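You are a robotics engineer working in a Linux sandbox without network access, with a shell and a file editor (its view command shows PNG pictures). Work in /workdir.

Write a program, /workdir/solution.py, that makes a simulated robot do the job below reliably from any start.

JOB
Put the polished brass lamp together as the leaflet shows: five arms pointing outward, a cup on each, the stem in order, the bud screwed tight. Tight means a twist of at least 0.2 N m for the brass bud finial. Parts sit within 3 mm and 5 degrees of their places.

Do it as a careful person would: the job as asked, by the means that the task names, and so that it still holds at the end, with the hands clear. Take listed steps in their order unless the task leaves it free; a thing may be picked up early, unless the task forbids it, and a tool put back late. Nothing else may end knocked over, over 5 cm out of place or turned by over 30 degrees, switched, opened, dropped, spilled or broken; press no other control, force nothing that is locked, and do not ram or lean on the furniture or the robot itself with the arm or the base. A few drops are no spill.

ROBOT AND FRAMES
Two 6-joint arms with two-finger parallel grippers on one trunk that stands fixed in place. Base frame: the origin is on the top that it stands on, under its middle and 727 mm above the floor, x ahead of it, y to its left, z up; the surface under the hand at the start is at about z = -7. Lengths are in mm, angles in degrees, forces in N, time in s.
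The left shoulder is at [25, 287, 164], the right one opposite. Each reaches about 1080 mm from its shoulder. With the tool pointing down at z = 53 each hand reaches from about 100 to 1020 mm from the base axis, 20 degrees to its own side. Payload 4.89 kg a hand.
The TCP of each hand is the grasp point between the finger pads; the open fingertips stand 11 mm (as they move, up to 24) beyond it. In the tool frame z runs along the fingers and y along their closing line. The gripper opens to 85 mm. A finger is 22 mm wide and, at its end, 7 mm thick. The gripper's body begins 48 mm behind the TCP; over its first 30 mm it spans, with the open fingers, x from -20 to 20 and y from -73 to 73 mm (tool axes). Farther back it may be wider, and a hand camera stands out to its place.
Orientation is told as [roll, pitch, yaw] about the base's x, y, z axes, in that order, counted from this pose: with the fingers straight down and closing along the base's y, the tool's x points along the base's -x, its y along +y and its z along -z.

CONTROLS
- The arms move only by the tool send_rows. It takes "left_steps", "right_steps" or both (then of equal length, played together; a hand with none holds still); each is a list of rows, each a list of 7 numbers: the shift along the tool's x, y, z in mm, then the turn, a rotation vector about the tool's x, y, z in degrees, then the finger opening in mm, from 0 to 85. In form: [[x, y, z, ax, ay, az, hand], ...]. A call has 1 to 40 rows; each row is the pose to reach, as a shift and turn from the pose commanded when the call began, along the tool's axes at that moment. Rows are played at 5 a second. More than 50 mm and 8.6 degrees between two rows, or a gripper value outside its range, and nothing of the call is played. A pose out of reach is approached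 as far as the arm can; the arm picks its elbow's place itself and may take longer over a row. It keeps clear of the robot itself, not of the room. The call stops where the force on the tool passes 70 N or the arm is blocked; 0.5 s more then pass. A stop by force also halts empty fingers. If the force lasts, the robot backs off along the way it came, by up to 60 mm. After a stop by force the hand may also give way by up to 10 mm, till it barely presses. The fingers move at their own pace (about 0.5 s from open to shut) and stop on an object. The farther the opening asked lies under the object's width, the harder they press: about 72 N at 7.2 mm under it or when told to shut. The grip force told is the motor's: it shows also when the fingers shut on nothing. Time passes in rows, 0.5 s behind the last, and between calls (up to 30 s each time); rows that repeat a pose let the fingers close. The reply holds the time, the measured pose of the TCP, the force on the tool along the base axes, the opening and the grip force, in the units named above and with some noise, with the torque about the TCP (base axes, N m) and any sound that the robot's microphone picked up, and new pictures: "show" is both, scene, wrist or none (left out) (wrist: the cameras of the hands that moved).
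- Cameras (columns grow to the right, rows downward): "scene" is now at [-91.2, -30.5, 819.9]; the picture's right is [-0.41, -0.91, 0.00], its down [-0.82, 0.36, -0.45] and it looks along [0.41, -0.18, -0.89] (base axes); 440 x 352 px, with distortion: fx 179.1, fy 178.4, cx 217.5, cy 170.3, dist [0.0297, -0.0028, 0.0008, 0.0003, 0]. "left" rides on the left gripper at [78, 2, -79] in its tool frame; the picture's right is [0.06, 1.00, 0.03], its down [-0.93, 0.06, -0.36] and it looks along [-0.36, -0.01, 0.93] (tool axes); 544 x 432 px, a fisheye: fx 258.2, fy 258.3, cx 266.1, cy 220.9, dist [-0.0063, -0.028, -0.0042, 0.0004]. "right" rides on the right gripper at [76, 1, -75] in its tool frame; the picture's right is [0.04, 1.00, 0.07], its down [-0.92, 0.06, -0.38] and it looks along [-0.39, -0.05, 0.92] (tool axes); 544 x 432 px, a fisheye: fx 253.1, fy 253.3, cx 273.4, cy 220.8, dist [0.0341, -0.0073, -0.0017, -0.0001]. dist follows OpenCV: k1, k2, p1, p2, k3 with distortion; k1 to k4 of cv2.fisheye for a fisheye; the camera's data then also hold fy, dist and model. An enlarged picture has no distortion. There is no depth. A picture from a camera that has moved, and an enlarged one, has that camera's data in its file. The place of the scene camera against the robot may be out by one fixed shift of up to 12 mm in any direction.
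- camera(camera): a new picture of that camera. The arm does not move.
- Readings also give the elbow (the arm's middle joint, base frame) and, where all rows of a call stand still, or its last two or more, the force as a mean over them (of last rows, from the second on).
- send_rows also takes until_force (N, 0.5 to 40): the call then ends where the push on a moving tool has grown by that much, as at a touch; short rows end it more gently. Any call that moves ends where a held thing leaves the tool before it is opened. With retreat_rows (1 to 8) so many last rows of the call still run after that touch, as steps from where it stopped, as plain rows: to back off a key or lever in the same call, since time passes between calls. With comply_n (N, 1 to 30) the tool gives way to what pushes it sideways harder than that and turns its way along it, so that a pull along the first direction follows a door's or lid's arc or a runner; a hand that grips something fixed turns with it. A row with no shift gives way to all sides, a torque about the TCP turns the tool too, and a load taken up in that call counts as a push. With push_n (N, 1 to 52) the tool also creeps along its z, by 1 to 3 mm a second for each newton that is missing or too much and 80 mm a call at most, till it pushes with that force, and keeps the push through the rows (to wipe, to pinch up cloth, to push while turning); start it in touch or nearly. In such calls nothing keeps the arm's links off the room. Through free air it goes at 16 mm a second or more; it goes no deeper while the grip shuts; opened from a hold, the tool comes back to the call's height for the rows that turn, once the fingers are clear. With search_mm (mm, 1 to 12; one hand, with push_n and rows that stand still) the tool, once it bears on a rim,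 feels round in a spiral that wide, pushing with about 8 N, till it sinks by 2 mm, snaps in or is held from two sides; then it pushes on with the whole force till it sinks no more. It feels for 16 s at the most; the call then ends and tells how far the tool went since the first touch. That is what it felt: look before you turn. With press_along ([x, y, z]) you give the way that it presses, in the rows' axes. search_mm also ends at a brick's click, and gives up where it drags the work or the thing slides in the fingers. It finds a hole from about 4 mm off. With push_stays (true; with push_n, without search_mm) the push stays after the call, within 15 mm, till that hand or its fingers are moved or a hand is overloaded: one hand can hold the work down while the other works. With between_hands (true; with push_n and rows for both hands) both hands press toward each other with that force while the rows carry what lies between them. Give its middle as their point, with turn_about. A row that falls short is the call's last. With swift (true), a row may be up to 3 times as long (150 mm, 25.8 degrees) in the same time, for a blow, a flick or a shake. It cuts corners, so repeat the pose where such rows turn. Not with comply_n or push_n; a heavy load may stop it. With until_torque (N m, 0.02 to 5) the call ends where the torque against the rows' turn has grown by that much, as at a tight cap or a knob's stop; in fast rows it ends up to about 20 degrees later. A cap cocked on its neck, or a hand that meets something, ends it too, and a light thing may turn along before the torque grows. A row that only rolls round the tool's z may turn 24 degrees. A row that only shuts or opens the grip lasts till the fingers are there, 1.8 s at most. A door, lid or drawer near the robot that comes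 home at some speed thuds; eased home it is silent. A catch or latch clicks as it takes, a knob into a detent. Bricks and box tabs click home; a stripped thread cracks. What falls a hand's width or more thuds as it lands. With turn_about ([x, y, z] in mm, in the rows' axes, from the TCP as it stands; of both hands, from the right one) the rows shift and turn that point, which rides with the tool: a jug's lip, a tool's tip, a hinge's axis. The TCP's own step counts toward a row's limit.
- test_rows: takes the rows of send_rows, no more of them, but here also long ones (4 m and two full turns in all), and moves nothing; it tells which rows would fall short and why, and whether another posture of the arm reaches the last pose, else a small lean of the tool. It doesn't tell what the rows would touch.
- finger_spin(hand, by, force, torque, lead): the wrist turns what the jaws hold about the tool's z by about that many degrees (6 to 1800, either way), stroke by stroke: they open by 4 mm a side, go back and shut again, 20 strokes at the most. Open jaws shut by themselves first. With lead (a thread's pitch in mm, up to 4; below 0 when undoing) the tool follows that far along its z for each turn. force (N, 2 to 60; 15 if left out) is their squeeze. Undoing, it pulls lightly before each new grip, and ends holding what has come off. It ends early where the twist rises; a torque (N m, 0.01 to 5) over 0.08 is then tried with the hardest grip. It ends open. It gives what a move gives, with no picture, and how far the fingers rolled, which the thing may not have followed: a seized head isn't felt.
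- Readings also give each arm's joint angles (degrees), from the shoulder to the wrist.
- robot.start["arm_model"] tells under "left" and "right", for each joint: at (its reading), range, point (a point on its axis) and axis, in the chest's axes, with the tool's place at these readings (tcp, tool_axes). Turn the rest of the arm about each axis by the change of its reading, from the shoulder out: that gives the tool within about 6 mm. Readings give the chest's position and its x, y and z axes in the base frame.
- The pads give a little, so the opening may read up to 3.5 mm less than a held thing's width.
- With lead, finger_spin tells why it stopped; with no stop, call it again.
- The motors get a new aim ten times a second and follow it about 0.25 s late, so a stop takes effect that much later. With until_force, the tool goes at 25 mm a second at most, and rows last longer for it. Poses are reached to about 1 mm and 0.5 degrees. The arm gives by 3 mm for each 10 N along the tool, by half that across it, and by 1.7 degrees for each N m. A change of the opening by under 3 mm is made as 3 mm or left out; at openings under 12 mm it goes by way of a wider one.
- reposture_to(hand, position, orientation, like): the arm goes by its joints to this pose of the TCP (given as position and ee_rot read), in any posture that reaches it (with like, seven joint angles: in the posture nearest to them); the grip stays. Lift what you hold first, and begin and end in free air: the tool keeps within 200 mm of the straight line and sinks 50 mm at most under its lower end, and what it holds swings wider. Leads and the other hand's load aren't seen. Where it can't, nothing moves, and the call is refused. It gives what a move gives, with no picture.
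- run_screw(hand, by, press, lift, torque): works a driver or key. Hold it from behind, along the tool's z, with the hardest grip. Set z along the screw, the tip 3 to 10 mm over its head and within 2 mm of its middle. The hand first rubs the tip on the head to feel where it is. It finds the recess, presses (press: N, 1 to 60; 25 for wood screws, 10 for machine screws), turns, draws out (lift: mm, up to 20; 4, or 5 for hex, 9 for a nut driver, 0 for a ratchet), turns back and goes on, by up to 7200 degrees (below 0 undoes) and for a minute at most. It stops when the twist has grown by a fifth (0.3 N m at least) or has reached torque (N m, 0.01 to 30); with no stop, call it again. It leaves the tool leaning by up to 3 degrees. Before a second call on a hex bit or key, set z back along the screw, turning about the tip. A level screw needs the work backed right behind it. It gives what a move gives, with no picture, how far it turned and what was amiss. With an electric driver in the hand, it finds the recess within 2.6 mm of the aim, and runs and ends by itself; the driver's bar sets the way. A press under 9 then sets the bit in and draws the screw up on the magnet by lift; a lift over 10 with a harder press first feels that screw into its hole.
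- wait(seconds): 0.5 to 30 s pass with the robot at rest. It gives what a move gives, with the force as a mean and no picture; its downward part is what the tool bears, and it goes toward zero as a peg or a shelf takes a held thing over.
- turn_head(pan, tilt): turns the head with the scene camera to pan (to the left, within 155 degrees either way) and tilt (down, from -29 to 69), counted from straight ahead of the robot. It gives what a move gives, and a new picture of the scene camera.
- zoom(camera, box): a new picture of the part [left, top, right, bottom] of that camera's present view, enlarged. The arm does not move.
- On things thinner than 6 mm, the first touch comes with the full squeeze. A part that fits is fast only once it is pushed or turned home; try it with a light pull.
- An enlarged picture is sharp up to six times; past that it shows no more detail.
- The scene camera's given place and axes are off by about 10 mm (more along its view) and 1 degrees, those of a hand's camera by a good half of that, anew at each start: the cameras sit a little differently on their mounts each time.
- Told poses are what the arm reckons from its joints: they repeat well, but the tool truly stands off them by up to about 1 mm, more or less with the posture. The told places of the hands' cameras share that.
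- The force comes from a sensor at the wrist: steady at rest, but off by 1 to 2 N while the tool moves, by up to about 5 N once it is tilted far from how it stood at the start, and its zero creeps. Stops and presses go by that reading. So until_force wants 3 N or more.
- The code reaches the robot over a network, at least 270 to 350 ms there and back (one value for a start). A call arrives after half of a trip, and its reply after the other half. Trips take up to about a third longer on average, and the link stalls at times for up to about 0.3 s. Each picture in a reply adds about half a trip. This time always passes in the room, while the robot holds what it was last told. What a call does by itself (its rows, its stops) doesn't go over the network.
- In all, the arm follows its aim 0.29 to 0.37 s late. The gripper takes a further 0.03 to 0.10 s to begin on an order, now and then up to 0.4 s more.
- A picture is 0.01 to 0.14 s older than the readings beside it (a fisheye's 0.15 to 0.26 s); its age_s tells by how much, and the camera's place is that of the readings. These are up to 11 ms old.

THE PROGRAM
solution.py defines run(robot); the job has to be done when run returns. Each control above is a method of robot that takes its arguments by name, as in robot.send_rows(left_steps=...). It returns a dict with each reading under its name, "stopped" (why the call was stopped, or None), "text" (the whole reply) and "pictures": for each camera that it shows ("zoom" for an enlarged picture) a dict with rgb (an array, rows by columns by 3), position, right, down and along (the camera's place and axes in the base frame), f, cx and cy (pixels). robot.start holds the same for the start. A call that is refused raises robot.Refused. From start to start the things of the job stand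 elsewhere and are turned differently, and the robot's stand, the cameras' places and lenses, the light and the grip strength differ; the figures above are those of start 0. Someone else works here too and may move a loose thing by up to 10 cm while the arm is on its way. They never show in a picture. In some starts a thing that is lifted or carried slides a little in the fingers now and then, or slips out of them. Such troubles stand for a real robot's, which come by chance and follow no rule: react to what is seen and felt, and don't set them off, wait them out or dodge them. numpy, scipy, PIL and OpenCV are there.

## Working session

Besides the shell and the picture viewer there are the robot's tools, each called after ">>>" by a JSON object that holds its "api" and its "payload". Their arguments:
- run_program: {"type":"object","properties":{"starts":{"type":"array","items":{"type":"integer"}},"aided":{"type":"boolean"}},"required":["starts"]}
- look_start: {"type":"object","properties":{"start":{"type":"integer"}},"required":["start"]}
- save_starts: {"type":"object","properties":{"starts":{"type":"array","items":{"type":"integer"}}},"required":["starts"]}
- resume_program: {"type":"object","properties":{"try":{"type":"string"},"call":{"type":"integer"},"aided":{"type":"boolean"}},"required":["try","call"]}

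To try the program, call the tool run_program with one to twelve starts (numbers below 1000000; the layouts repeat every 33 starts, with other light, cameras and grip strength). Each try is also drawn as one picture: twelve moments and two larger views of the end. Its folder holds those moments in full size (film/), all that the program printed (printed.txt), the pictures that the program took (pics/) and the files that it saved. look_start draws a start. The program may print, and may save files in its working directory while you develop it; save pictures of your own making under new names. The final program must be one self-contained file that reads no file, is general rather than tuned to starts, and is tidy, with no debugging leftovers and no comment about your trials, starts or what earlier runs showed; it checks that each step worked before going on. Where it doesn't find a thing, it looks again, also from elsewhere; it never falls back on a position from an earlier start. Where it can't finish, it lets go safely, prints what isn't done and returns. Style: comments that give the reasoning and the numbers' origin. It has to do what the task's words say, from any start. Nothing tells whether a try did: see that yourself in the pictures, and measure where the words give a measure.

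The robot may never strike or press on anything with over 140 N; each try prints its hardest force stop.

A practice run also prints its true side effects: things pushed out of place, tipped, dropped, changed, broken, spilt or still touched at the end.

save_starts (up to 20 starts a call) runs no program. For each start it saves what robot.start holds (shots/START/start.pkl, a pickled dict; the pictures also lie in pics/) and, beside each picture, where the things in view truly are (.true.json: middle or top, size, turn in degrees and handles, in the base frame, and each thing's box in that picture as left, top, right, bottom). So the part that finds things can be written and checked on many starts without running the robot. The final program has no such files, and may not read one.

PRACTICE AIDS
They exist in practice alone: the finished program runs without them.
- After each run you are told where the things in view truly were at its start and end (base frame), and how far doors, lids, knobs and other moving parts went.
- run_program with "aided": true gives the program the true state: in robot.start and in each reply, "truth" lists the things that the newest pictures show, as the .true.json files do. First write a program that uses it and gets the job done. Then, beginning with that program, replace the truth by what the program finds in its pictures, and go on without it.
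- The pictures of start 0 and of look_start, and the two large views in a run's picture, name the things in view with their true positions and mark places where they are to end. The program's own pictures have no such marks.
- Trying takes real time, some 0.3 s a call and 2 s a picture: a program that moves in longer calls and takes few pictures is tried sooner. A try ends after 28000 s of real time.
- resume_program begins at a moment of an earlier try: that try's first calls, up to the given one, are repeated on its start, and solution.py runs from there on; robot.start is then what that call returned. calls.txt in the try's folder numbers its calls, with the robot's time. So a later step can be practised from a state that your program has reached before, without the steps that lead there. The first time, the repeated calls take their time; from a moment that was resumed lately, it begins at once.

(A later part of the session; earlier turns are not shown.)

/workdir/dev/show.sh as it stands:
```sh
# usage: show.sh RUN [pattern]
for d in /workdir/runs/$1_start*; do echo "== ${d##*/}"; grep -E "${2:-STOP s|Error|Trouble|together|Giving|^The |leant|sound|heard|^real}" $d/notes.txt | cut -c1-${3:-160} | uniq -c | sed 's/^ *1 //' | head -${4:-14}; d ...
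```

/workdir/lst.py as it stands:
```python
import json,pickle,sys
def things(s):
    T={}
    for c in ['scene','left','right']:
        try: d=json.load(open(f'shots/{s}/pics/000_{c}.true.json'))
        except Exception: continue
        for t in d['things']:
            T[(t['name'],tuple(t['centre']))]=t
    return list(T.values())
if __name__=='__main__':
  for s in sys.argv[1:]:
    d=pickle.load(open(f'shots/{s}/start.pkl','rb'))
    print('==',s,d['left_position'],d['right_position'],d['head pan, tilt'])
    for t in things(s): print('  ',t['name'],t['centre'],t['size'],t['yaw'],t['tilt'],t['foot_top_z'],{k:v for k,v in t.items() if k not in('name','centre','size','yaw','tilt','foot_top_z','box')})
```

>>> {"api": "run_program", "payload": {"starts": [72,330,331,332,333,334,335,336,337,338,339,340]}}

```text
start 72: the program ran to its end; ended at 921 s after 375 calls; force stops 0; side effects: none; picture: runs/036_start72/film.png
truly, at the start (base frame, mm): branch lamp foot middle [263.0, 510.0, 135.0], turned 79.0 degrees; brass lamp arm middle [310.0, 766.0, 39.0], turned 76.0 degrees; brass lamp arm middle [365.0, 752.0, 39.0], turned 76.0 degrees; brass lamp arm middle [419.0, 738.0, 39.0], turned 76.0 degrees; brass lamp arm middle [473.0, 725.0, 39.0], turned 76.0 degrees; brass lamp arm middle [528.0, 711.0, 39.0], turned 76.0 degrees; small oil cup middle [170.0, 883.0, 6.0], turned 113.0 degrees; small oil cup middle [412.0, 879.0, 15.0], turned -2.0 degrees; small oil cup middle [173.0, 275.0, 15.0], turned -76.0 degrees; small oil cup middle [499.0, 918.0, 8.0], turned 144.0 degrees; small oil cup middle [568.0, 839.0, 15.0], turned -72.0 degrees; brass bell piece middle [271.0, 675.0, 15.0], turned -129.0 degrees; brass ball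 piece middle [550.0, 555.0, 7.0], turned 60.0 degrees; brass column middle [244.0, 138.0, 28.0], turned -130.0 degrees; large oil bowl middle [357.0, 173.0, 19.0], turned -1.0 degrees; brass collar middle [262.0, 168.0, 10.0], turned 150.0 degrees
truly, at the end (base frame, mm): branch lamp foot middle [410.0, 546.0, 135.0], turned 79.0 degrees; brass lamp arm middle [444.0, 607.0, 103.0], turned 61.0 degrees; brass lamp arm middle [363.0, 597.0, 103.0], turned 133.0 degrees; brass lamp arm middle [347.0, 517.0, 103.0], turned -155.0 degrees; brass lamp arm middle [419.0, 478.0, 103.0], turned -83.0 degrees; brass lamp arm middle [478.0, 534.0, 103.0], turned -11.0 degrees; small oil cup middle [170.0, 883.0, 6.0], turned 113.0 degrees; small oil cup middle [412.0, 879.0, 15.0], turned -2.0 degrees; small oil cup middle [173.0, 275.0, 15.0], turned -76.0 degrees; small oil cup middle [499.0, 918.0, 8.0], turned 144.0 degrees; small oil cup middle [568.0, 840.0, 15.0], turned -72.0 degrees; brass bell piece middle [410.0, 547.0, 113.0], turned 154.0 degrees; brass ball piece middle [550.0, 555.0, 7.0], turned 60.0 degrees; brass column middle [244.0, 138.0, 28.0], turned -130.0 degrees; large oil bowl middle [357.0, 173.0, 19.0], turned -1.0 degrees; brass collar middle [262.0, 168.0, 10.0], turned 150.0 degrees

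start 330: the program ran to its end; ended at 1286 s after 511 calls; force stops 0; side effects: none; picture: runs/036_start330/film.png
truly, at the start (base frame, mm): branch lamp foot middle [312.0, -113.0, 135.0], turned -118.0 degrees; brass lamp arm middle [189.0, 70.0, 39.0], turned 90.0 degrees; brass lamp arm middle [245.0, 69.0, 39.0], turned 90.0 degrees; brass lamp arm middle [301.0, 69.0, 39.0], turned 90.0 degrees; brass lamp arm middle [357.0, 68.0, 39.0], turned 90.0 degrees; brass lamp arm middle [413.0, 68.0, 40.0], turned 90.0 degrees; small oil cup middle [47.0, 184.0, 6.0], turned -101.0 degrees; small oil cup middle [270.0, 238.0, 15.0], turned -53.0 degrees; small oil cup middle [293.0, 173.0, 15.0], turned -161.0 degrees; small oil cup middle [392.0, 243.0, 15.0], turned -122.0 degrees; small oil cup middle [394.0, 181.0, 15.0], turned -177.0 degrees; brass ball piece middle [499.0, -265.0, 7.0], turned 95.0 degrees; brass column middle [226.0, -324.0, 28.0], turned -26.0 degrees; large oil bowl middle [364.0, -490.0, 19.0], turned 18.0 degrees; brass collar middle [251.0, -240.0, 10.0], turned 11.0 degrees; brass bud finial middle [196.0, -189.0, 16.0], turned -178.0 degrees
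truly, at the end (base frame, mm): branch lamp foot middle [312.0, -113.0, 135.0], turned -118.0 degrees; brass lamp arm middle [325.0, -44.0, 103.0], turned 80.0 degrees; brass lamp arm middle [381.0, -103.0, 103.0], turned 8.0 degrees; brass lamp arm middle [343.0, -175.0, 103.0], turned -64.0 degrees; brass lamp arm middle [262.0, -161.0, 103.0], turned -136.0 degrees; brass lamp arm middle [251.0, -80.0, 103.0], turned 152.0 degrees; small oil cup middle [331.0, -9.0, 130.0], turned 159.0 degrees; small oil cup middle [219.0, -62.0, 130.0], turned -130.0 degrees; small oil cup middle [417.0, -98.0, 130.0], turned 170.0 degrees; small oil cup middle [236.0, -186.0, 130.0], turned -19.0 degrees; small oil cup middle [358.0, -208.0, 130.0], turned 178.0 degrees; brass bell piece middle [312.0, -113.0, 113.0], turned -134.0 degrees; brass ball piece middle [313.0, -112.0, 140.0], turned 119.0 degrees; brass column middle [313.0, -112.0, 180.0], turned 77.0 degrees; large oil bowl middle [312.0, -112.0, 223.0], turned 86.0 degrees; brass collar middle [312.0, -113.0, 248.0], turned -31.0 degrees

start 331: the program ran to its end; ended at 1173 s after 420 calls; force stops 0; side effects: none; picture: runs/036_start331/film.png
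truly, at the start (base frame, mm): branch lamp foot middle [235.0, -19.0, 140.0], turned -75.0 degrees; brass lamp arm middle [197.0, 220.0, 45.0], turned 98.0 degrees; brass lamp arm middle [252.0, 229.0, 45.0], turned 98.0 degrees; brass lamp arm middle [307.0, 237.0, 45.0], turned 98.0 degrees; brass lamp arm middle [363.0, 245.0, 45.0], turned 98.0 degrees; brass lamp arm middle [418.0, 253.0, 45.0], turned 98.0 degrees; small oil cup middle [98.0, 286.0, 11.0], turned 32.0 degrees; small oil cup middle [262.0, -335.0, 20.0], turned 30.0 degrees; small oil cup middle [396.0, 412.0, 20.0], turned 56.0 degrees; small oil cup middle [241.0, 439.0, 14.0], turned 119.0 degrees; small oil cup middle [383.0, 338.0, 20.0], turned -146.0 degrees; brass bell piece middle [288.0, 328.0, 20.0], turned 160.0 degrees; brass ball piece middle [365.0, 135.0, 21.0], turned 49.0 degrees; brass column middle [161.0, -128.0, 13.0], turned 99.0 degrees; large oil bowl middle [414.0, -237.0, 24.0], turned 22.0 degrees; brass collar middle [515.0, -224.0, 15.0], turned -91.0 degrees
truly, at the end (base frame, mm): branch lamp foot middle [236.0, -19.0, 140.0], turned -75.0 degrees; brass lamp arm middle [232.0, -89.0, 109.0], turned -93.0 degrees; brass lamp arm middle [301.0, -44.0, 109.0], turned -21.0 degrees; brass lamp arm middle [169.0, -38.0, 109.0], turned -165.0 degrees; brass lamp arm middle [279.0, 35.0, 109.0], turned 51.0 degrees; brass lamp arm middle [198.0, 39.0, 109.0], turned 123.0 degrees; small oil cup middle [302.0, 64.0, 135.0], turned 143.0 degrees; small oil cup middle [134.0, -47.0, 135.0], turned 126.0 degrees; small oil cup middle [334.0, -57.0, 135.0], turned -60.0 degrees; small oil cup middle [178.0, 69.0, 135.0], turned -135.0 degrees; small oil cup middle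 [231.0, -125.0, 135.0], turned 129.0 degrees; brass bell piece middle [235.0, -19.0, 118.0], turned 124.0 degrees; brass ball piece middle [236.0, -19.0, 145.0], turned 25.0 degrees; large oil bowl middle [236.0, -19.0, 228.0], turned 61.0 degrees; brass collar middle [236.0, -19.0, 253.0], turned -52.0 degrees; brass bud finial middle [236.0, -19.0, 292.0], turned -122.0 degrees

start 332: the program ran to its end; ended at 1200 s after 457 calls; force stops 0; side effects: none; picture: runs/036_start332/film.png
truly, at the start (base frame, mm): branch lamp foot middle [325.0, -5.0, 142.0], turned -80.0 degrees; brass lamp arm middle [192.0, 222.0, 46.0], turned 92.0 degrees; brass lamp arm middle [248.0, 224.0, 46.0], turned 92.0 degrees; brass lamp arm middle [304.0, 227.0, 46.0], turned 92.0 degrees; brass lamp arm middle [360.0, 229.0, 46.0], turned 92.0 degrees; brass lamp arm middle [415.0, 231.0, 46.0], turned 92.0 degrees; small oil cup middle [75.0, 297.0, 12.0], turned 157.0 degrees; small oil cup middle [193.0, -368.0, 21.0], turned 28.0 degrees; small oil cup middle [326.0, 403.0, 21.0], turned 21.0 degrees; small oil cup middle [412.0, 386.0, 21.0], turned 26.0 degrees; small oil cup middle [285.0, 304.0, 21.0], turned -112.0 degrees; brass bell piece middle [355.0, 140.0, 21.0], turned 52.0 degrees; brass ball piece middle [206.0, 98.0, 22.0], turned 131.0 degrees; brass column middle [317.0, -259.0, 34.0], turned 131.0 degrees; large oil bowl middle [420.0, -350.0, 25.0], turned -98.0 degrees; brass collar middle [197.0, 1.0, 16.0], turned -13.0 degrees
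truly, at the end (base frame, mm): branch lamp foot middle [325.0, -5.0, 141.0], turned -80.0 degrees; brass lamp arm middle [293.0, 56.0, 110.0], turned 118.0 degrees; brass lamp arm middle [257.0, -17.0, 110.0], turned -170.0 degrees; brass lamp arm middle [315.0, -74.0, 110.0], turned -98.0 degrees; brass lamp arm middle [387.0, -36.0, 110.0], turned -26.0 degrees; brass lamp arm middle [374.0, 44.0, 110.0], turned 46.0 degrees; small oil cup middle [277.0, 88.0, 137.0], turned 86.0 degrees; small oil cup middle [399.0, 70.0, 137.0], turned 4.0 degrees; small oil cup middle [420.0, -52.0, 137.0], turned -124.0 degrees; small oil cup middle [310.0, -110.0, 137.0], turned 49.0 degrees; small oil cup middle [221.0, -23.0, 137.0], turned 89.0 degrees; brass bell piece middle [325.0, -5.0, 119.0], turned -93.0 degrees; brass ball piece middle [325.0, -6.0, 146.0], turned -45.0 degrees; brass column middle [325.0, -6.0, 186.0], turned 176.0 degrees; large oil bowl middle [326.0, -5.0, 229.0], turned -25.0 degrees; brass collar middle [325.0, -5.0, 254.0], turned 152.0 degrees

start 333: the program ran to its end; ended at 1175 s after 432 calls; force stops 0; side effects: none; picture: runs/036_start333/film.png
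truly, at the start (base frame, mm): branch lamp foot middle [314.0, -148.0, 136.0], turned 17.0 degrees; brass lamp arm middle [159.0, 102.0, 40.0], turned 97.0 degrees; brass lamp arm middle [214.0, 109.0, 40.0], turned 97.0 degrees; brass lamp arm middle [270.0, 116.0, 40.0], turned 97.0 degrees; brass lamp arm middle [325.0, 123.0, 40.0], turned 97.0 degrees; brass lamp arm middle [381.0, 130.0, 40.0], turned 97.0 degrees; small oil cup middle [55.0, 187.0, 7.0], turned -37.0 degrees; small oil cup middle [253.0, 284.0, 16.0], turned 54.0 degrees; small oil cup middle [416.0, -48.0, 16.0], turned 131.0 degrees; small oil cup middle [346.0, 282.0, 16.0], turned -107.0 degrees; small oil cup middle [310.0, -15.0, 16.0], turned -4.0 degrees; brass ball piece middle [166.0, -63.0, 17.0], turned -98.0 degrees; brass column middle [325.0, -396.0, 29.0], turned 50.0 degrees; large oil bowl middle [455.0, -473.0, 20.0], turned -178.0 degrees; brass collar middle [181.0, -145.0, 11.0], turned -83.0 degrees; brass bud finial middle [328.0, -511.0, 17.0], turned 32.0 degrees
truly, at the end (base frame, mm): branch lamp foot middle [315.0, -147.0, 136.0], turned 17.0 degrees; brass lamp arm middle [337.0, -82.0, 104.0], turned 71.0 degrees; brass lamp arm middle [384.0, -149.0, 104.0], turned -1.0 degrees; brass lamp arm middle [335.0, -214.0, 104.0], turned -73.0 degrees; brass lamp arm middle [258.0, -187.0, 104.0], turned -145.0 degrees; brass lamp arm middle [259.0, -106.0, 104.0], turned 143.0 degrees; small oil cup middle [421.0, -149.0, 131.0], turned -104.0 degrees; small oil cup middle [231.0, -84.0, 131.0], turned 7.0 degrees; small oil cup middle [346.0, -249.0, 131.0], turned 160.0 degrees; small oil cup middle [228.0, -208.0, 131.0], turned -92.0 degrees; small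 oil cup middle [349.0, -48.0, 131.0], turned 67.0 degrees; brass bell piece middle [315.0, -147.0, 114.0], turned -84.0 degrees; brass ball piece middle [315.0, -147.0, 141.0], turned 61.0 degrees; brass column middle [315.0, -148.0, 180.0], turned 109.0 degrees; large oil bowl middle [315.0, -147.0, 223.0], turned -119.0 degrees; brass collar middle [315.0, -147.0, 248.0], turned -94.0 degrees

start 334: the program ran to its end; ended at 1159 s after 455 calls; force stops 0; side effects: none; picture: runs/036_start334/film.png
truly, at the start (base frame, mm): branch lamp foot middle [222.0, -45.0, 134.0], turned 41.0 degrees; brass lamp arm middle [186.0, 134.0, 38.0], turned 94.0 degrees; brass lamp arm middle [242.0, 138.0, 38.0], turned 94.0 degrees; brass lamp arm middle [298.0, 142.0, 38.0], turned 94.0 degrees; brass lamp arm middle [354.0, 146.0, 38.0], turned 94.0 degrees; brass lamp arm middle [410.0, 149.0, 38.0], turned 94.0 degrees; small oil cup middle [224.0, -406.0, 14.0], turned 120.0 degrees; small oil cup middle [377.0, -267.0, 14.0], turned -70.0 degrees; small oil cup middle [379.0, 323.0, 14.0], turned -12.0 degrees; small oil cup middle [303.0, 248.0, 14.0], turned 55.0 degrees; small oil cup middle [409.0, 237.0, 14.0], turned -164.0 degrees; brass bell piece middle [153.0, 279.0, 14.0], turned 139.0 degrees; brass ball piece middle [311.0, 308.0, 15.0], turned -83.0 degrees; brass column middle [144.0, -309.0, 6.0], turned -89.0 degrees; large oil bowl middle [471.0, -437.0, 18.0], turned 2.0 degrees; brass collar middle [253.0, -298.0, 9.0], turned 114.0 degrees
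truly, at the end (base frame, mm): branch lamp foot middle [221.0, -45.0, 134.0], turned 41.0 degrees; brass lamp arm middle [185.0, -105.0, 102.0], turned -121.0 degrees; brass lamp arm middle [267.0, -97.0, 102.0], turned -49.0 degrees; brass lamp arm middle [153.0, -30.0, 102.0], turned 167.0 degrees; brass lamp arm middle [284.0, -17.0, 102.0], turned 23.0 degrees; brass lamp arm middle [214.0, 24.0, 102.0], turned 95.0 degrees; small oil cup middle [210.0, 61.0, 129.0], turned 115.0 degrees; small oil cup middle [290.0, -124.0, 129.0], turned 61.0 degrees; small oil cup middle [117.0, -22.0, 129.0], turned -55.0 degrees; small oil cup middle [317.0, -3.0, 129.0], turned 37.0 degrees; small oil cup middle [167.0, -136.0, 129.0], turned 112.0 degrees; brass bell piece middle [221.0, -44.0, 111.0], turned -69.0 degrees; brass ball piece middle [220.0, -44.0, 138.0], turned 59.0 degrees; brass column middle [221.0, -44.0, 178.0], turned 91.0 degrees; large oil bowl middle [220.0, -45.0, 221.0], turned 126.0 degrees; brass collar middle [220.0, -44.0, 246.0], turned 107.0 degrees

start 335: the program ran to its end; ended at 1157 s after 397 calls; force stops 0; side effects: none; picture: runs/036_start335/film.png
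truly, at the start (base frame, mm): branch lamp foot middle [251.0, -73.0, 135.0], turned -41.0 degrees; brass lamp arm middle [159.0, 163.0, 39.0], turned 98.0 degrees; brass lamp arm middle [214.0, 171.0, 39.0], turned 98.0 degrees; brass lamp arm middle [270.0, 179.0, 40.0], turned 98.0 degrees; brass lamp arm middle [325.0, 187.0, 40.0], turned 98.0 degrees; brass lamp arm middle [380.0, 195.0, 39.0], turned 98.0 degrees; small oil cup middle [109.0, 283.0, 15.0], turned 141.0 degrees; small oil cup middle [400.0, -92.0, 15.0], turned 154.0 degrees; small oil cup middle [278.0, 342.0, 15.0], turned -3.0 degrees; small oil cup middle [245.0, 68.0, 15.0], turned 95.0 degrees; small oil cup middle [337.0, 324.0, 15.0], turned -80.0 degrees; brass bell piece middle [198.0, 292.0, 15.0], turned -21.0 degrees; brass ball piece middle [228.0, -288.0, 16.0], turned 59.0 degrees; brass column middle [396.0, -421.0, 28.0], turned -54.0 degrees; large oil bowl middle [410.0, -340.0, 19.0], turned -115.0 degrees; brass collar middle [487.0, -322.0, 10.0], turned -4.0 degrees
truly, at the end (base frame, mm): branch lamp foot middle [251.0, -73.0, 135.0], turned -41.0 degrees; brass lamp arm middle [319.0, -58.0, 104.0], turned 13.0 degrees; brass lamp arm middle [287.0, -132.0, 104.0], turned -59.0 degrees; brass lamp arm middle [206.0, -125.0, 104.0], turned -131.0 degrees; brass lamp arm middle [187.0, -45.0, 104.0], turned 157.0 degrees; brass lamp arm middle [258.0, -4.0, 104.0], turned 85.0 degrees; small oil cup middle [155.0, -32.0, 130.0], turned 18.0 degrees; small oil cup middle [305.0, -163.0, 130.0], turned -175.0 degrees; small oil cup middle [354.0, -50.0, 130.0], turned -21.0 degrees; small oil cup middle [262.0, 32.0, 130.0], turned 30.0 degrees; small oil cup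 middle [182.0, -153.0, 130.0], turned 38.0 degrees; brass bell piece middle [251.0, -72.0, 113.0], turned -8.0 degrees; brass ball piece middle [251.0, -73.0, 140.0], turned 81.0 degrees; brass column middle [251.0, -73.0, 180.0], turned -3.0 degrees; large oil bowl middle [252.0, -72.0, 223.0], turned -62.0 degrees; brass collar middle [252.0, -73.0, 248.0], turned 38.0 degrees

start 336: the program ran to its end; ended at 1204 s after 431 calls; force stops 0; side effects: none; picture: runs/036_start336/film.png
truly, at the start (base frame, mm): branch lamp foot middle [263.0, 510.0, 135.0], turned 79.0 degrees; brass lamp arm middle [311.0, 766.0, 39.0], turned 76.0 degrees; brass lamp arm middle [365.0, 752.0, 39.0], turned 76.0 degrees; brass lamp arm middle [419.0, 738.0, 39.0], turned 76.0 degrees; brass lamp arm middle [474.0, 724.0, 39.0], turned 76.0 degrees; brass lamp arm middle [528.0, 711.0, 39.0], turned 76.0 degrees; small oil cup middle [171.0, 883.0, 6.0], turned 113.0 degrees; small oil cup middle [412.0, 879.0, 15.0], turned -2.0 degrees; small oil cup middle [173.0, 275.0, 15.0], turned -76.0 degrees; small oil cup middle [499.0, 918.0, 8.0], turned 143.0 degrees; small oil cup middle [568.0, 839.0, 15.0], turned -72.0 degrees; brass bell piece middle [272.0, 675.0, 15.0], turned -129.0 degrees; brass ball piece middle [548.0, 555.0, 7.0], turned 62.0 degrees; brass column middle [244.0, 138.0, 28.0], turned -130.0 degrees; large oil bowl middle [357.0, 172.0, 19.0], turned -1.0 degrees; brass collar middle [262.0, 168.0, 10.0], turned 150.0 degrees
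truly, at the end (base frame, mm): branch lamp foot middle [429.0, 458.0, 135.0], turned 79.0 degrees; brass lamp arm middle [463.0, 518.0, 103.0], turned 61.0 degrees; brass lamp arm middle [381.0, 508.0, 103.0], turned 133.0 degrees; brass lamp arm middle [497.0, 444.0, 103.0], turned -11.0 degrees; brass lamp arm middle [437.0, 389.0, 103.0], turned -83.0 degrees; brass lamp arm middle [366.0, 428.0, 103.0], turned -155.0 degrees; small oil cup middle [533.0, 437.0, 130.0], turned -28.0 degrees; small oil cup middle [442.0, 353.0, 130.0], turned -89.0 degrees; small oil cup middle [480.0, 550.0, 130.0], turned 105.0 degrees; small oil cup middle [356.0, 534.0, 130.0], turned -25.0 degrees; small oil cup middle [333.0, 413.0, 130.0], turned -167.0 degrees; brass bell piece middle [429.0, 457.0, 112.0], turned -140.0 degrees; brass ball piece middle [429.0, 457.0, 139.0], turned -145.0 degrees; brass column middle [430.0, 457.0, 179.0], turned -67.0 degrees; large oil bowl middle [429.0, 457.0, 222.0], turned 48.0 degrees; brass bud finial middle [429.0, 458.0, 287.0], turned 0.0 degrees

start 337: the program ran to its end; ended at 1067 s after 382 calls; force stops 0; side effects: none; picture: runs/036_start337/film.png
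truly, at the start (base frame, mm): branch lamp foot middle [244.0, -145.0, 138.0], turned 71.0 degrees; brass lamp arm middle [252.0, 110.0, 43.0], turned 84.0 degrees; brass lamp arm middle [307.0, 104.0, 43.0], turned 84.0 degrees; brass lamp arm middle [363.0, 99.0, 42.0], turned 84.0 degrees; brass lamp arm middle [419.0, 92.0, 43.0], turned 84.0 degrees; brass lamp arm middle [474.0, 87.0, 43.0], turned 84.0 degrees; small oil cup middle [96.0, 174.0, 9.0], turned -57.0 degrees; small oil cup middle [472.0, 169.0, 18.0], turned 138.0 degrees; small oil cup middle [417.0, -169.0, 18.0], turned -10.0 degrees; small oil cup middle [357.0, 10.0, 18.0], turned 141.0 degrees; small oil cup middle [183.0, -356.0, 18.0], turned 35.0 degrees; brass bell piece middle [388.0, 201.0, 18.0], turned 66.0 degrees; brass ball piece middle [415.0, 251.0, 19.0], turned 5.0 degrees; brass column middle [277.0, -290.0, 31.0], turned 70.0 degrees; large oil bowl middle [360.0, -472.0, 22.0], turned 55.0 degrees; brass collar middle [188.0, -281.0, 13.0], turned -147.0 degrees
truly, at the end (base frame, mm): branch lamp foot middle [244.0, -144.0, 138.0], turned 71.0 degrees; brass lamp arm middle [243.0, -214.0, 107.0], turned -91.0 degrees; brass lamp arm middle [178.0, -165.0, 107.0], turned -163.0 degrees; brass lamp arm middle [310.0, -167.0, 107.0], turned -19.0 degrees; brass lamp arm middle [204.0, -87.0, 107.0], turned 125.0 degrees; brass lamp arm middle [286.0, -89.0, 107.0], turned 53.0 degrees; small oil cup middle [184.0, -58.0, 133.0], turned -163.0 degrees; small oil cup middle [243.0, -250.0, 133.0], turned -153.0 degrees; small oil cup middle [144.0, -175.0, 133.0], turned -114.0 degrees; small oil cup middle [344.0, -179.0, 133.0], turned 72.0 degrees; small oil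 cup middle [307.0, -60.0, 133.0], turned -3.0 degrees; brass bell piece middle [244.0, -145.0, 116.0], turned 32.0 degrees; brass ball piece middle [244.0, -144.0, 143.0], turned 166.0 degrees; large oil bowl middle [244.0, -144.0, 226.0], turned 125.0 degrees; brass collar middle [244.0, -145.0, 251.0], turned -76.0 degrees; brass bud finial middle [244.0, -144.0, 290.0], turned -155.0 degrees

start 338: the program ran to its end; ended at 1130 s after 430 calls; force stops 0; side effects: none; picture: runs/036_start338/film.png
truly, at the start (base frame, mm): branch lamp foot middle [357.0, -38.0, 137.0], turned -174.0 degrees; brass lamp arm middle [195.0, 92.0, 41.0], turned 102.0 degrees; brass lamp arm middle [250.0, 103.0, 41.0], turned 102.0 degrees; brass lamp arm middle [305.0, 114.0, 41.0], turned 102.0 degrees; brass lamp arm middle [359.0, 126.0, 41.0], turned 102.0 degrees; brass lamp arm middle [414.0, 137.0, 41.0], turned 102.0 degrees; small oil cup middle [48.0, 203.0, 8.0], turned -95.0 degrees; small oil cup middle [417.0, -175.0, 17.0], turned -38.0 degrees; small oil cup middle [355.0, 280.0, 17.0], turned -60.0 degrees; small oil cup middle [368.0, 206.0, 17.0], turned -33.0 degrees; small oil cup middle [199.0, 0.0, 17.0], turned 91.0 degrees; brass bell piece middle [311.0, -439.0, 17.0], turned -16.0 degrees; brass ball piece middle [210.0, 231.0, 18.0], turned 21.0 degrees; brass column middle [343.0, -368.0, 30.0], turned 104.0 degrees; large oil bowl middle [233.0, -275.0, 21.0], turned 157.0 degrees; brass collar middle [409.0, -495.0, 12.0], turned 124.0 degrees
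truly, at the end (base frame, mm): branch lamp foot middle [357.0, -38.0, 137.0], turned -174.0 degrees; brass lamp arm middle [349.0, 31.0, 105.0], turned 96.0 degrees; brass lamp arm middle [421.0, -10.0, 105.0], turned 24.0 degrees; brass lamp arm middle [404.0, -90.0, 105.0], turned -48.0 degrees; brass lamp arm middle [323.0, -99.0, 105.0], turned -120.0 degrees; brass lamp arm middle [289.0, -24.0, 105.0], turned 168.0 degrees; small oil cup middle [345.0, 66.0, 132.0], turned 112.0 degrees; small oil cup middle [428.0, -116.0, 132.0], turned -26.0 degrees; small oil cup middle [254.0, -17.0, 132.0], turned 45.0 degrees; small oil cup middle [453.0, 5.0, 132.0], turned -167.0 degrees; small oil cup middle [305.0, -130.0, 132.0], turned 32.0 degrees; brass bell piece middle [357.0, -38.0, 115.0], turned 57.0 degrees; brass ball piece middle [357.0, -38.0, 142.0], turned 180.0 degrees; brass column middle [357.0, -39.0, 182.0], turned -81.0 degrees; large oil bowl middle [357.0, -39.0, 224.0], turned -179.0 degrees; brass collar middle [358.0, -38.0, 249.0], turned -161.0 degrees

start 339: the program ran to its end; ended at 1068 s after 394 calls; force stops 0; side effects: none; picture: runs/036_start339/film.png
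truly, at the start (base frame, mm): branch lamp foot middle [361.0, -29.0, 139.0], turned -80.0 degrees; brass lamp arm middle [256.0, 192.0, 43.0], turned 86.0 degrees; brass lamp arm middle [312.0, 188.0, 43.0], turned 86.0 degrees; brass lamp arm middle [368.0, 184.0, 44.0], turned 86.0 degrees; brass lamp arm middle [424.0, 180.0, 43.0], turned 86.0 degrees; brass lamp arm middle [480.0, 176.0, 43.0], turned 86.0 degrees; small oil cup middle [471.0, -75.0, 19.0], turned -77.0 degrees; small oil cup middle [330.0, 332.0, 19.0], turned -51.0 degrees; small oil cup middle [191.0, -325.0, 19.0], turned -117.0 degrees; small oil cup middle [362.0, 79.0, 19.0], turned -64.0 degrees; small oil cup middle [485.0, 259.0, 19.0], turned -175.0 degrees; brass bell piece middle [238.0, 17.0, 19.0], turned -110.0 degrees; brass ball piece middle [276.0, 354.0, 20.0], turned 62.0 degrees; brass column middle [364.0, -376.0, 32.0], turned -76.0 degrees; large oil bowl middle [462.0, -363.0, 23.0], turned -53.0 degrees; brass collar middle [184.0, 116.0, 5.0], turned 161.0 degrees
truly, at the end (base frame, mm): branch lamp foot middle [362.0, -29.0, 139.0], turned -84.0 degrees; brass lamp arm middle [334.0, 35.0, 108.0], turned 114.0 degrees; brass lamp arm middle [293.0, -35.0, 108.0], turned -174.0 degrees; brass lamp arm middle [347.0, -97.0, 108.0], turned -102.0 degrees; brass lamp arm middle [422.0, -64.0, 108.0], turned -30.0 degrees; brass lamp arm middle [414.0, 17.0, 108.0], turned 42.0 degrees; small oil cup middle [319.0, 67.0, 134.0], turned 176.0 degrees; small oil cup middle [452.0, -82.0, 134.0], turned -150.0 degrees; small oil cup middle [441.0, 41.0, 134.0], turned -112.0 degrees; small oil cup middle [339.0, -132.0, 134.0], turned 117.0 degrees; brass bell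 piece middle [362.0, -29.0, 117.0], turned 50.0 degrees; brass ball piece middle [362.0, -28.0, 144.0], turned 161.0 degrees; brass column middle [362.0, -28.0, 184.0], turned -28.0 degrees; large oil bowl middle [362.0, -29.0, 227.0], turned -46.0 degrees; brass collar middle [362.0, -28.0, 252.0], turned 151.0 degrees; brass bud finial middle [362.0, -29.0, 291.0], turned -13.0 degrees

start 340: the program ran to its end; ended at 1212 s after 457 calls; force stops 0; side effects: none; picture: runs/036_start340/film.png
truly, at the start (base frame, mm): branch lamp foot middle [314.0, -47.0, 135.0], turned 161.0 degrees; brass lamp arm middle [190.0, 146.0, 39.0], turned 92.0 degrees; brass lamp arm middle [246.0, 148.0, 39.0], turned 92.0 degrees; brass lamp arm middle [302.0, 150.0, 39.0], turned 92.0 degrees; brass lamp arm middle [358.0, 152.0, 39.0], turned 92.0 degrees; brass lamp arm middle [414.0, 155.0, 39.0], turned 92.0 degrees; small oil cup middle [42.0, 227.0, 5.0], turned -58.0 degrees; small oil cup middle [227.0, 321.0, 14.0], turned -75.0 degrees; small oil cup middle [299.0, 283.0, 14.0], turned -145.0 degrees; small oil cup middle [206.0, -474.0, 14.0], turned 147.0 degrees; small oil cup middle [413.0, 236.0, 14.0], turned -79.0 degrees; brass bell piece middle [428.0, -155.0, 14.0], turned -7.0 degrees; brass ball piece middle [178.0, 14.0, 15.0], turned -79.0 degrees; brass column middle [396.0, -464.0, 27.0], turned 115.0 degrees; large oil bowl middle [466.0, -337.0, 18.0], turned -74.0 degrees; brass collar middle [322.0, -500.0, 5.0], turned 134.0 degrees
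truly, at the end (base frame, mm): branch lamp foot middle [314.0, -47.0, 135.0], turned 161.0 degrees; brass lamp arm middle [337.0, 19.0, 103.0], turned 71.0 degrees; brass lamp arm middle [384.0, -48.0, 103.0], turned -1.0 degrees; brass lamp arm middle [334.0, -113.0, 103.0], turned -73.0 degrees; brass lamp arm middle [257.0, -86.0, 103.0], turned -145.0 degrees; brass lamp arm middle [259.0, -4.0, 103.0], turned 143.0 degrees; small oil cup middle [420.0, -49.0, 130.0], turned 41.0 degrees; small oil cup middle [227.0, -106.0, 130.0], turned -48.0 degrees; small oil cup middle [231.0, 17.0, 129.0], turned 60.0 degrees; small oil cup middle [349.0, 54.0, 129.0], turned 138.0 degrees; small oil cup middle [345.0, -147.0, 130.0], turned 14.0 degrees; brass bell piece middle [314.0, -47.0, 112.0], turned 1.0 degrees; brass ball piece middle [315.0, -47.0, 139.0], turned -7.0 degrees; brass column middle [315.0, -46.0, 179.0], turned 179.0 degrees; large oil bowl middle [314.0, -47.0, 222.0], turned -39.0 degrees; brass collar middle [314.0, -46.0, 247.0], turned -72.0 degrees
```

```bash
cd /workdir && sh dev/show.sh 036; tail -60 runs/036_start72/notes.txt | cut -c1-190
```

```text
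== 036_start330
   STOP send_rows stopped in row 14 (right hand): the held thing left the tool; the commanded pose is now the measured one
Trouble: the bud slipped out of the fingers.
      2 Trouble: the arm cannot be put there as it is held.
The lamp is together.
real 1695.9842717647552 cpu 129.415824985
real rss 199
== 036_start331
Trouble: the ball is no longer where it was seen.
The lamp is together.
real 1544.9018404483795 cpu 90.233649203
real rss 213
== 036_start332
The lamp is together.
real 1618.9619212150574 cpu 135.598954081
real rss 217
== 036_start333
Trouble: the bell cannot be put there as it is held.
Trouble: the fingers shut to 0 mm, which is not the column's width.
The lamp is together.
real 1619.7023558616638 cpu 116.328278874
real rss 195
== 036_start334
   STOP send_rows stopped in row 7 (left hand): the held thing left the tool; the commanded pose is now the measured one
Trouble: the column slipped out of the fingers.
   STOP send_rows stopped in row 4 (right hand): the held thing left the tool; the commanded pose is now the measured one
    heard: thud
Trouble: the bowl slipped out of the fingers.
The lamp is together.
real 1624.8262140750885 cpu 102.389151618
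real rss 229
== 036_start335
Trouble: the fingers shut to 0 mm, which is not the cup's width.
The lamp is together.
real 1517.5457611083984 cpu 114.477096038
real rss 198
== 036_start336
The lamp is together.
real 1609.380363225937 cpu 103.806873234
real rss 198
== 036_start337
The lamp is together.
real 1487.0429258346558 cpu 130.762778671
real rss 198
== 036_start338
The lamp is together.
real 1529.6710498332977 cpu 109.602810474
real rss 219
== 036_start339
Trouble: the fingers shut to 0 mm, which is not the bowl's width.
The lamp is together.
real 1413.1493084430695 cpu 89.583216643
real rss 197
== 036_start340
The lamp is together.
real 1644.9986534118652 cpu 119.045328646
real rss 215
== 036_start72
      2 Trouble: the arm cannot be put there as it is held.
     14 Trouble: the ball cannot be got at.
Giving up, as it failed too often. Not put on: ball, column, bowl, collar, bud, cup, cup, cup, cup, cup.
real 1238.343317747116 cpu 246.098542656
real rss 218
Trouble: the ball cannot be got at.
149 710s whole spot=[542.52 540.70 8.77]
150 710s glint score=0.0996 busy=0.0996 yellow=0.76
151 710s recognise place=[551.68 547.69 5.77] best=ball [551.9 554.0 -8.2 t0.0 h0.0] share=0.831 proof=33.2 rival=0 in_view=1 propped=False
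Trouble: the ball cannot be got at.
152 726s whole spot=[547.62 560.04 8.77]
153 726s glint score=0.109 busy=0.109 yellow=0.749
154 726s recognise place=[551.78 548.21 5.77] best=ball [551.4 553.7 -8.2 t0.0 h0.0] share=0.83 proof=32.8 rival=0 in_view=1 propped=False
Trouble: the ball cannot be got at.
155 744s whole spot=[547.62 560.04 8.77]
156 744s glint score=0.112 busy=0.112 yellow=0.74
157 744s recognise place=[548.63 550.42 5.77] best=ball [551.1 554.2 -8.2 t0.0 h-0.0] share=0.819 proof=30.6 rival=0 in_view=1 propped=False
Trouble: the ball cannot be got at.
158 760s whole spot=[547.62 560.04 8.77]
159 760s glint score=0.113 busy=0.113 yellow=0.748
160 760s recognise place=[548.63 550.42 5.77] best=ball [551.1 554.2 -8.2 t0.0 h-0.0] share=0.822 proof=30.8 rival=1.1 in_view=1 propped=False
Trouble: the ball cannot be got at.
161 776s whole spot=[547.62 560.04 8.77]
162 776s glint score=0.112 busy=0.112 yellow=0.74
163 776s recognise place=[548.63 550.42 5.77] best=ball [551.1 554.2 -8.2 t0.0 h-0.0] share=0.812 proof=29.9 rival=0 in_view=1 propped=False
Trouble: the ball cannot be got at.
164 792s whole spot=[547.62 560.04 8.77]
165 792s glint score=0.113 busy=0.113 yellow=0.762
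166 792s recognise place=[548.65 550.40 5.77] best=ball [551.6 553.9 -8.2 t0.0 h0.0] share=0.823 proof=30.6 rival=1.29 in_view=1 propped=False
167 792s glint score=0.0251 busy=0.0319 yellow=0.496
168 792s recognise place=[751.02 539.38 5.77] best=cup [736.5 580.0 13.1 t93.1 h-11.4] share=0.617 proof=7.29 rival=5.65 in_view=0.339 propped=False
Trouble: the ball cannot be got at.
169 811s whole spot=[547.62 560.04 8.77]
170 811s glint score=0.112 busy=0.112 yellow=0.751
171 811s recognise place=[548.65 550.40 5.77] best=ball [551.6 553.9 -8.2 t0.0 h0.0] share=0.807 proof=29.2 rival=2.88 in_view=1 propped=False
172 811s glint score=0.0252 busy=0.0296 yellow=0.513
173 811s recognise place=[745.77 534.73 5.77] best=cup [736.6 579.9 13.1 t93.2 h-11.4] share=0.573 proof=5.66 rival=4.86 in_view=0.345 propped=False
Trouble: the ball cannot be got at.
174 829s whole spot=[547.62 560.04 8.77]
175 829s glint score=0.112 busy=0.112 yellow=0.766
176 829s recognise place=[549.15 552.28 5.77] best=ball [551.6 553.9 -8.2 t0.0 h0.0] share=0.804 proof=29 rival=0 in_view=1 propped=False
Trouble: the ball cannot be got at.
177 845s whole spot=[547.62 560.04 8.77]
178 845s glint score=0.114 busy=0.114 yellow=0.75
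179 845s recognise place=[548.12 548.53 5.77] best=ball [551.1 554.2 -8.2 t0.0 h0.0] share=0.804 proof=29.3 rival=0 in_view=1 propped=False
Trouble: the ball cannot be got at.
180 860s whole spot=[547.62 560.04 8.77]
181 860s glint score=0.103 busy=0.103 yellow=0.751
182 860s recognise place=[548.61 550.34 5.77] best=ball [551.6 554.5 -8.2 t0.0 h-0.0] share=0.812 proof=29.3 rival=0 in_view=1 propped=False
Trouble: the ball cannot be got at.
183 874s whole spot=[547.62 560.04 8.77]
184 874s glint score=0.103 busy=0.103 yellow=0.749
185 874s recognise place=[548.61 550.34 5.77] best=ball [551.5 554.5 -8.2 t0.0 h-0.0] share=0.815 proof=29.6 rival=0 in_view=1 propped=False
Trouble: the ball cannot be got at.
186 890s whole spot=[547.62 560.04 8.77]
187 890s glint score=0.101 busy=0.101 yellow=0.738
188 890s recognise place=[549.53 551.27 5.77] best=ball [551.1 554.6 -8.2 t0.0 h-0.0] share=0.819 proof=30.3 rival=0 in_view=1 propped=False
Trouble: the ball cannot be got at.
189 904s whole spot=[547.62 560.04 8.77]
190 904s glint score=0.102 busy=0.102 yellow=0.748
191 904s recognise place=[548.14 553.66 5.77] best=ball [551.2 554.6 -8.2 t0.0 h-0.0] share=0.797 proof=28.4 rival=0 in_view=1 propped=False
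Trouble: the ball cannot be got at.
Giving up, as it failed too often. Not put on: ball, column, bowl, collar, bud, cup, cup, cup, cup, cup.
real 1238.343317747116 cpu 246.098542656
real rss 218
```

```bash
cd /workdir && grep -n -E "pick|Trouble|refound|lifted|ball" runs/036_start72/notes.txt | head -40 | cut -c1-200; cat dev/m3.py; cat dev/mock.py
```

```text
37:36 86s recognise place=[546.74 555.32 5.77] best=ball [549.2 552.9 -8.2 t0.0 h-0.0] share=0.824 proof=31 rival=0 in_view=1 propped=False
44:43 125s lifted F=[-0.70 0.00 -32.90] z=1.25
45:44 142s refound best=foot [410.9 545.0 1.2 t0.0 h-11.1] moved=[0.41 0.87 -0.00] share=0.691
46:45 142s pick side=left part=arm T=[466.3 695.9 64.3 t153.9 h76.1] out=[0.00 0.00 75.00] cost=247 pitch=-24
54:53 190s pick side=left part=arm T=[410.7 710.4 64.9 t152.7 h75.2] out=[0.00 0.00 75.00] cost=331 pitch=-24
62:61 238s pick side=left part=arm T=[521.0 682.0 64.3 t154.0 h76.1] out=[0.00 0.00 75.00] cost=223 pitch=-24
72:71 291s pick side=left part=arm T=[357.2 728.2 62.4 t135.3 h-105.4] out=[0.00 0.00 75.00] cost=249 pitch=42
80:79 336s pick side=left part=arm T=[302.3 742.1 62.2 t135.8 h-105.8] out=[0.00 0.00 75.00] cost=226 pitch=42
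85:Trouble: the arm cannot be put there as it is held.
86:Trouble: the arm cannot be put there as it is held.
127:124 514s pick side=left part=arm T=[364.2 -48.4 42.4 t160.1 h-120.3] out=[0.00 0.00 90.00] cost=436 pitch=-17
137:134 609s pick side=left part=bell T=[259.5 677.3 22.9 t122.0 h-10.7] out=[0.00 0.00 90.00] cost=403 pitch=58
152:Trouble: the ball cannot be got at.
155:151 710s recognise place=[551.68 547.69 5.77] best=ball [551.9 554.0 -8.2 t0.0 h0.0] share=0.831 proof=33.2 rival=0 in_view=1 propped=False
156:Trouble: the ball cannot be got at.
159:154 726s recognise place=[551.78 548.21 5.77] best=ball [551.4 553.7 -8.2 t0.0 h0.0] share=0.83 proof=32.8 rival=0 in_view=1 propped=False
160:Trouble: the ball cannot be got at.
163:157 744s recognise place=[548.63 550.42 5.77] best=ball [551.1 554.2 -8.2 t0.0 h-0.0] share=0.819 proof=30.6 rival=0 in_view=1 propped=False
164:Trouble: the ball cannot be got at.
167:160 760s recognise place=[548.63 550.42 5.77] best=ball [551.1 554.2 -8.2 t0.0 h-0.0] share=0.822 proof=30.8 rival=1.1 in_view=1 propped=False
168:Trouble: the ball cannot be got at.
171:163 776s recognise place=[548.63 550.42 5.77] best=ball [551.1 554.2 -8.2 t0.0 h-0.0] share=0.812 proof=29.9 rival=0 in_view=1 propped=False
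172:Trouble: the ball cannot be got at.
175:166 792s recognise place=[548.65 550.40 5.77] best=ball [551.6 553.9 -8.2 t0.0 h0.0] share=0.823 proof=30.6 rival=1.29 in_view=1 propped=False
178:Trouble: the ball cannot be got at.
181:171 811s recognise place=[548.65 550.40 5.77] best=ball [551.6 553.9 -8.2 t0.0 h0.0] share=0.807 proof=29.2 rival=2.88 in_view=1 propped=False
184:Trouble: the ball cannot be got at.
187:176 829s recognise place=[549.15 552.28 5.77] best=ball [551.6 553.9 -8.2 t0.0 h0.0] share=0.804 proof=29 rival=0 in_view=1 propped=False
188:Trouble: the ball cannot be got at.
191:179 845s recognise place=[548.12 548.53 5.77] best=ball [551.1 554.2 -8.2 t0.0 h0.0] share=0.804 proof=29.3 rival=0 in_view=1 propped=False
192:Trouble: the ball cannot be got at.
195:182 860s recognise place=[548.61 550.34 5.77] best=ball [551.6 554.5 -8.2 t0.0 h-0.0] share=0.812 proof=29.3 rival=0 in_view=1 propped=False
196:Trouble: the ball cannot be got at.
199:185 874s recognise place=[548.61 550.34 5.77] best=ball [551.5 554.5 -8.2 t0.0 h-0.0] share=0.815 proof=29.6 rival=0 in_view=1 propped=False
200:Trouble: the ball cannot be got at.
203:188 890s recognise place=[549.53 551.27 5.77] best=ball [551.1 554.6 -8.2 t0.0 h-0.0] share=0.819 proof=30.3 rival=0 in_view=1 propped=False
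204:Trouble: the ball cannot be got at.
207:191 904s recognise place=[548.14 553.66 5.77] best=ball [551.2 554.6 -8.2 t0.0 h-0.0] share=0.797 proof=28.4 rival=0 in_view=1 propped=False
208:Trouble: the ball cannot be got at.
209:Giving up, as it failed too often. Not put on: ball, column, bowl, collar, bud, cup, cup, cup, cup, cup.
# kinematic mock of the whole build with perfect perception
from replay import *
import lamp as M
_route=Hand.route;_c=M.close_on
_ld=M.lay_down;FALL=sys.argv[1]=='f'
class Stop(Exception): pass
def run1(n,verbose=False):
    rig=rig_true(n%33);m=rig.robot;ev=["-"]
    for s in KIT-collections.Counter(t.shape for t in rig.things):
        spot=free_spots(rig,s,rot(88*EX) if s is BUD else None)[3];rig.things.append(Thing(s,pose(spot[:3,3],rot(n*77.*UP)@spot[:3,:3])))
    def route(h,goal):
        try: return _route(h,goal)
        except NoWay:
            ev.append(str((h.side,h.q.astype(int).tolist(),why(h,h.q),goal.astype(int).tolist(),why(h,goal),'other',h.other.q.astype(int).tolist())));dump(rig,n)
            if sum(e[0]=='(' for e in ev)>1: raise Stop
            raise
    Hand.route=route
    def nt(tag,view=None,**k):
        if tag=='pick': ev.append(k['side'][0]+k['part'][:5]+'%d'%(180-angle(k['T'][:3,2],UP)+.5)+('!%d'%k['cost'] if k['cost']>600 else '')+'!ROUGH'*(k['pitch'] is None))
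        if tag=='lifted': ev.append('FOOT')
    def mh(h):
        if h.held.shape is BRANCH:
            t=Thing(BRANCH,h.T@h.held.T)
            if not rig.face(t.centre,*side_on(t),hands=[h.other],beside=True): ev.append('NOSIDE')
        return 0
    def insp(s,h,step):
        p=s.parts[step]
        if p.shape is BRANCH and not rig.face(p.centre,*side_on(p),[p]): ev.append('NOINSP')
    rig.holes={i:pose(t.T[:3,3],axes_along(UP,t.T[:3,0])) for i,t in enumerate(rig.things) if t.shape is BRANCH}
    r=np.random.default_rng(n);drops=[0]
    def fall(hand,t):
        k=r.integers(3);H=pose(t.T[:3,3],axes_along(UP,t.T[:3,0]));ev[-1]='| K%d'%k;rig.forget(t);t=Thing(BRANCH,H@STANCES[1])
        for _ in range(200*(k>0)):
            sg=r.choice([-1,1])
            if k==1: T=H@pose((10,-sg*r.uniform(8,18),8),rot(sg*r.uniform(0,20)*UP)@rot(25*EY)@rot(sg*80*EX))
            else:
                T=pose(t.centre+np.r_[r.uniform(-60,60,2),0],rot(r.uniform(0,360)*UP)@rot(sg*83*EX))@pose(-BRANCH.centre);T=settled(rig.bench,BRANCH,T,T[:3,3]+1e5*UP)
            if all(o.distance(Thing(BRANCH,T).skin).min()+o.margin>(-3 if k==1 else 0) for o in rig.things+rig.room[1:3]): t.T=T;break
        rig.things.append(t);rig.lost_at=t.centre;raise Trouble('DROP')
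    def pr(s):
        if 'DROP' in s: return
        ev.append('<'+s[9:]+'>');dump(rig,n)
        if sum(e[0]=='<' for e in ev)>1: raise Stop
    M.note=nt;M.look_again=lambda h,p:np.zeros(3);M.measure_held=mh;M.print=pr
    def co(hand,part,tool,load):
        if FALL and part.pegged and drops[0]<=len(L.parts): drops[0]=len(L.parts)+1;fall(hand,part)
        m.width=load.grip.width;ev[-1]+='C'*any(load.grip is g for g in BY_THE_CORNER)+'P'*(load.grip is BY_THE_PLATE);_c(hand,part,tool,load)
    M.close_on=co;M.lower_onto=lambda h,seat,e,r=1:h.move(tool_for(h,seat))
    def ld(hand):
        s=hand.held;T=hand.T@s.T;_ld(hand);T=pose(rig.lost_at,T[:3,:3] if s.shape is not BRANCH else rot(heading(T[:,0])*UP)@rot(83*EX))@pose(-s.shape.centre)
        rig.things.append(Thing(s.shape,settled(rig.bench,s.shape,T,T[:3,3]+1e5*UP)));rig.lost_at=None
    M.lay_down=ld;M.survey=lambda rig,n:setattr(rig,"lost_at",None);Rig.lose=lambda s,p:None
    if FALL: Lamp.build=lambda s:([s.persist(j) for j in (s.give_room,s.clear_round)],[s.persist(partial(s.put_on,k),BRANCH) for k in range(5)])
    Lamp.measure=lambda *a:None;Lamp.screw=lambda *a:None;Lamp.inspect=insp;Lamp.find_again=lambda s:ev.append(str(into(rig.bench,s.foot.T[:3,3])[:2].round()))
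    t0=time.time();L=Lamp(rig,rig.foot)
    try: L.build();L.stand_back();r='ok'
    except (Trouble,Stop) as e: r='FAIL'
    picks=len([e for e in ev if e[0] in 'lr'])
    print(n,r,picks,'%.0fs'%(time.time()-t0),' '.join(ev if verbose or r!='ok' or picks>21 else [e for e in ev if e[0] not in 'lr' or '!' in e]),flush=True)
for n in sys.argv[2:]: run1(int(n),sys.argv[1] in 'vf')
import sys,pickle,copy;sys.path.insert(0,'/workdir')
import numpy as np
import solution as S
from lst import things
from scipy.spatial.transform import Rotation
class Mock:
    class Refused(Exception): pass
    def __init__(s,n):
        s.start=pickle.load(open(f'/workdir/shots/{n}/start.pkl','rb'));s.start['truth']=things(n);s.r=dict(s.start)
    def T(s,h): return S.pose(s.r[h+'_position'],Rotation.from_euler('xyz',s.r[h+'_ee_rot'],degrees=True).as_matrix()@S.DOWN)
    def send_rows(s,**k):
        s.r=dict(s.r)
        for h in S.HANDS:
            rows=k.get(h+'_steps')
            if not rows: continue
            T0=s.T(h);P=T0;assert len(rows)<=40
            for r in rows:
                T=T0@S.pose(r[:3],S.rot(r[3:6]));D=S.inv(P)@T;P=T
                assert S.norm(D[:3,3])<=50 and S.norm(S.rotvec(D[:3,:3]))<=8.6,(D,)
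            q=S.joints_for(h,T)
            if not np.isnan(q[0]): s.r[h+'_joint angles']=np.insert(q,2,0)
            s.r[h+'_position']=T[:3,3];s.r[h+'_ee_rot']=Rotation.from_matrix(T[:3,:3]@S.DOWN).as_euler('xyz',degrees=True);s.r[h+'_finger_gap']=rows[-1][6]
            s.r['time']=round(s.r['time']+.2*len(rows)+.85,1)
        return s.r
    def zoom(s,camera,box): return {'pictures':{'zoom':s.start['pictures'][camera]}}
    def camera(s,camera): return {'pictures':{camera:s.start['pictures'][camera]}}
if __name__=='__main__':
    import os;os.chdir('/tmp') if 0 else None
    for n in sys.argv[1:]: S.run(Mock(int(n)))
```

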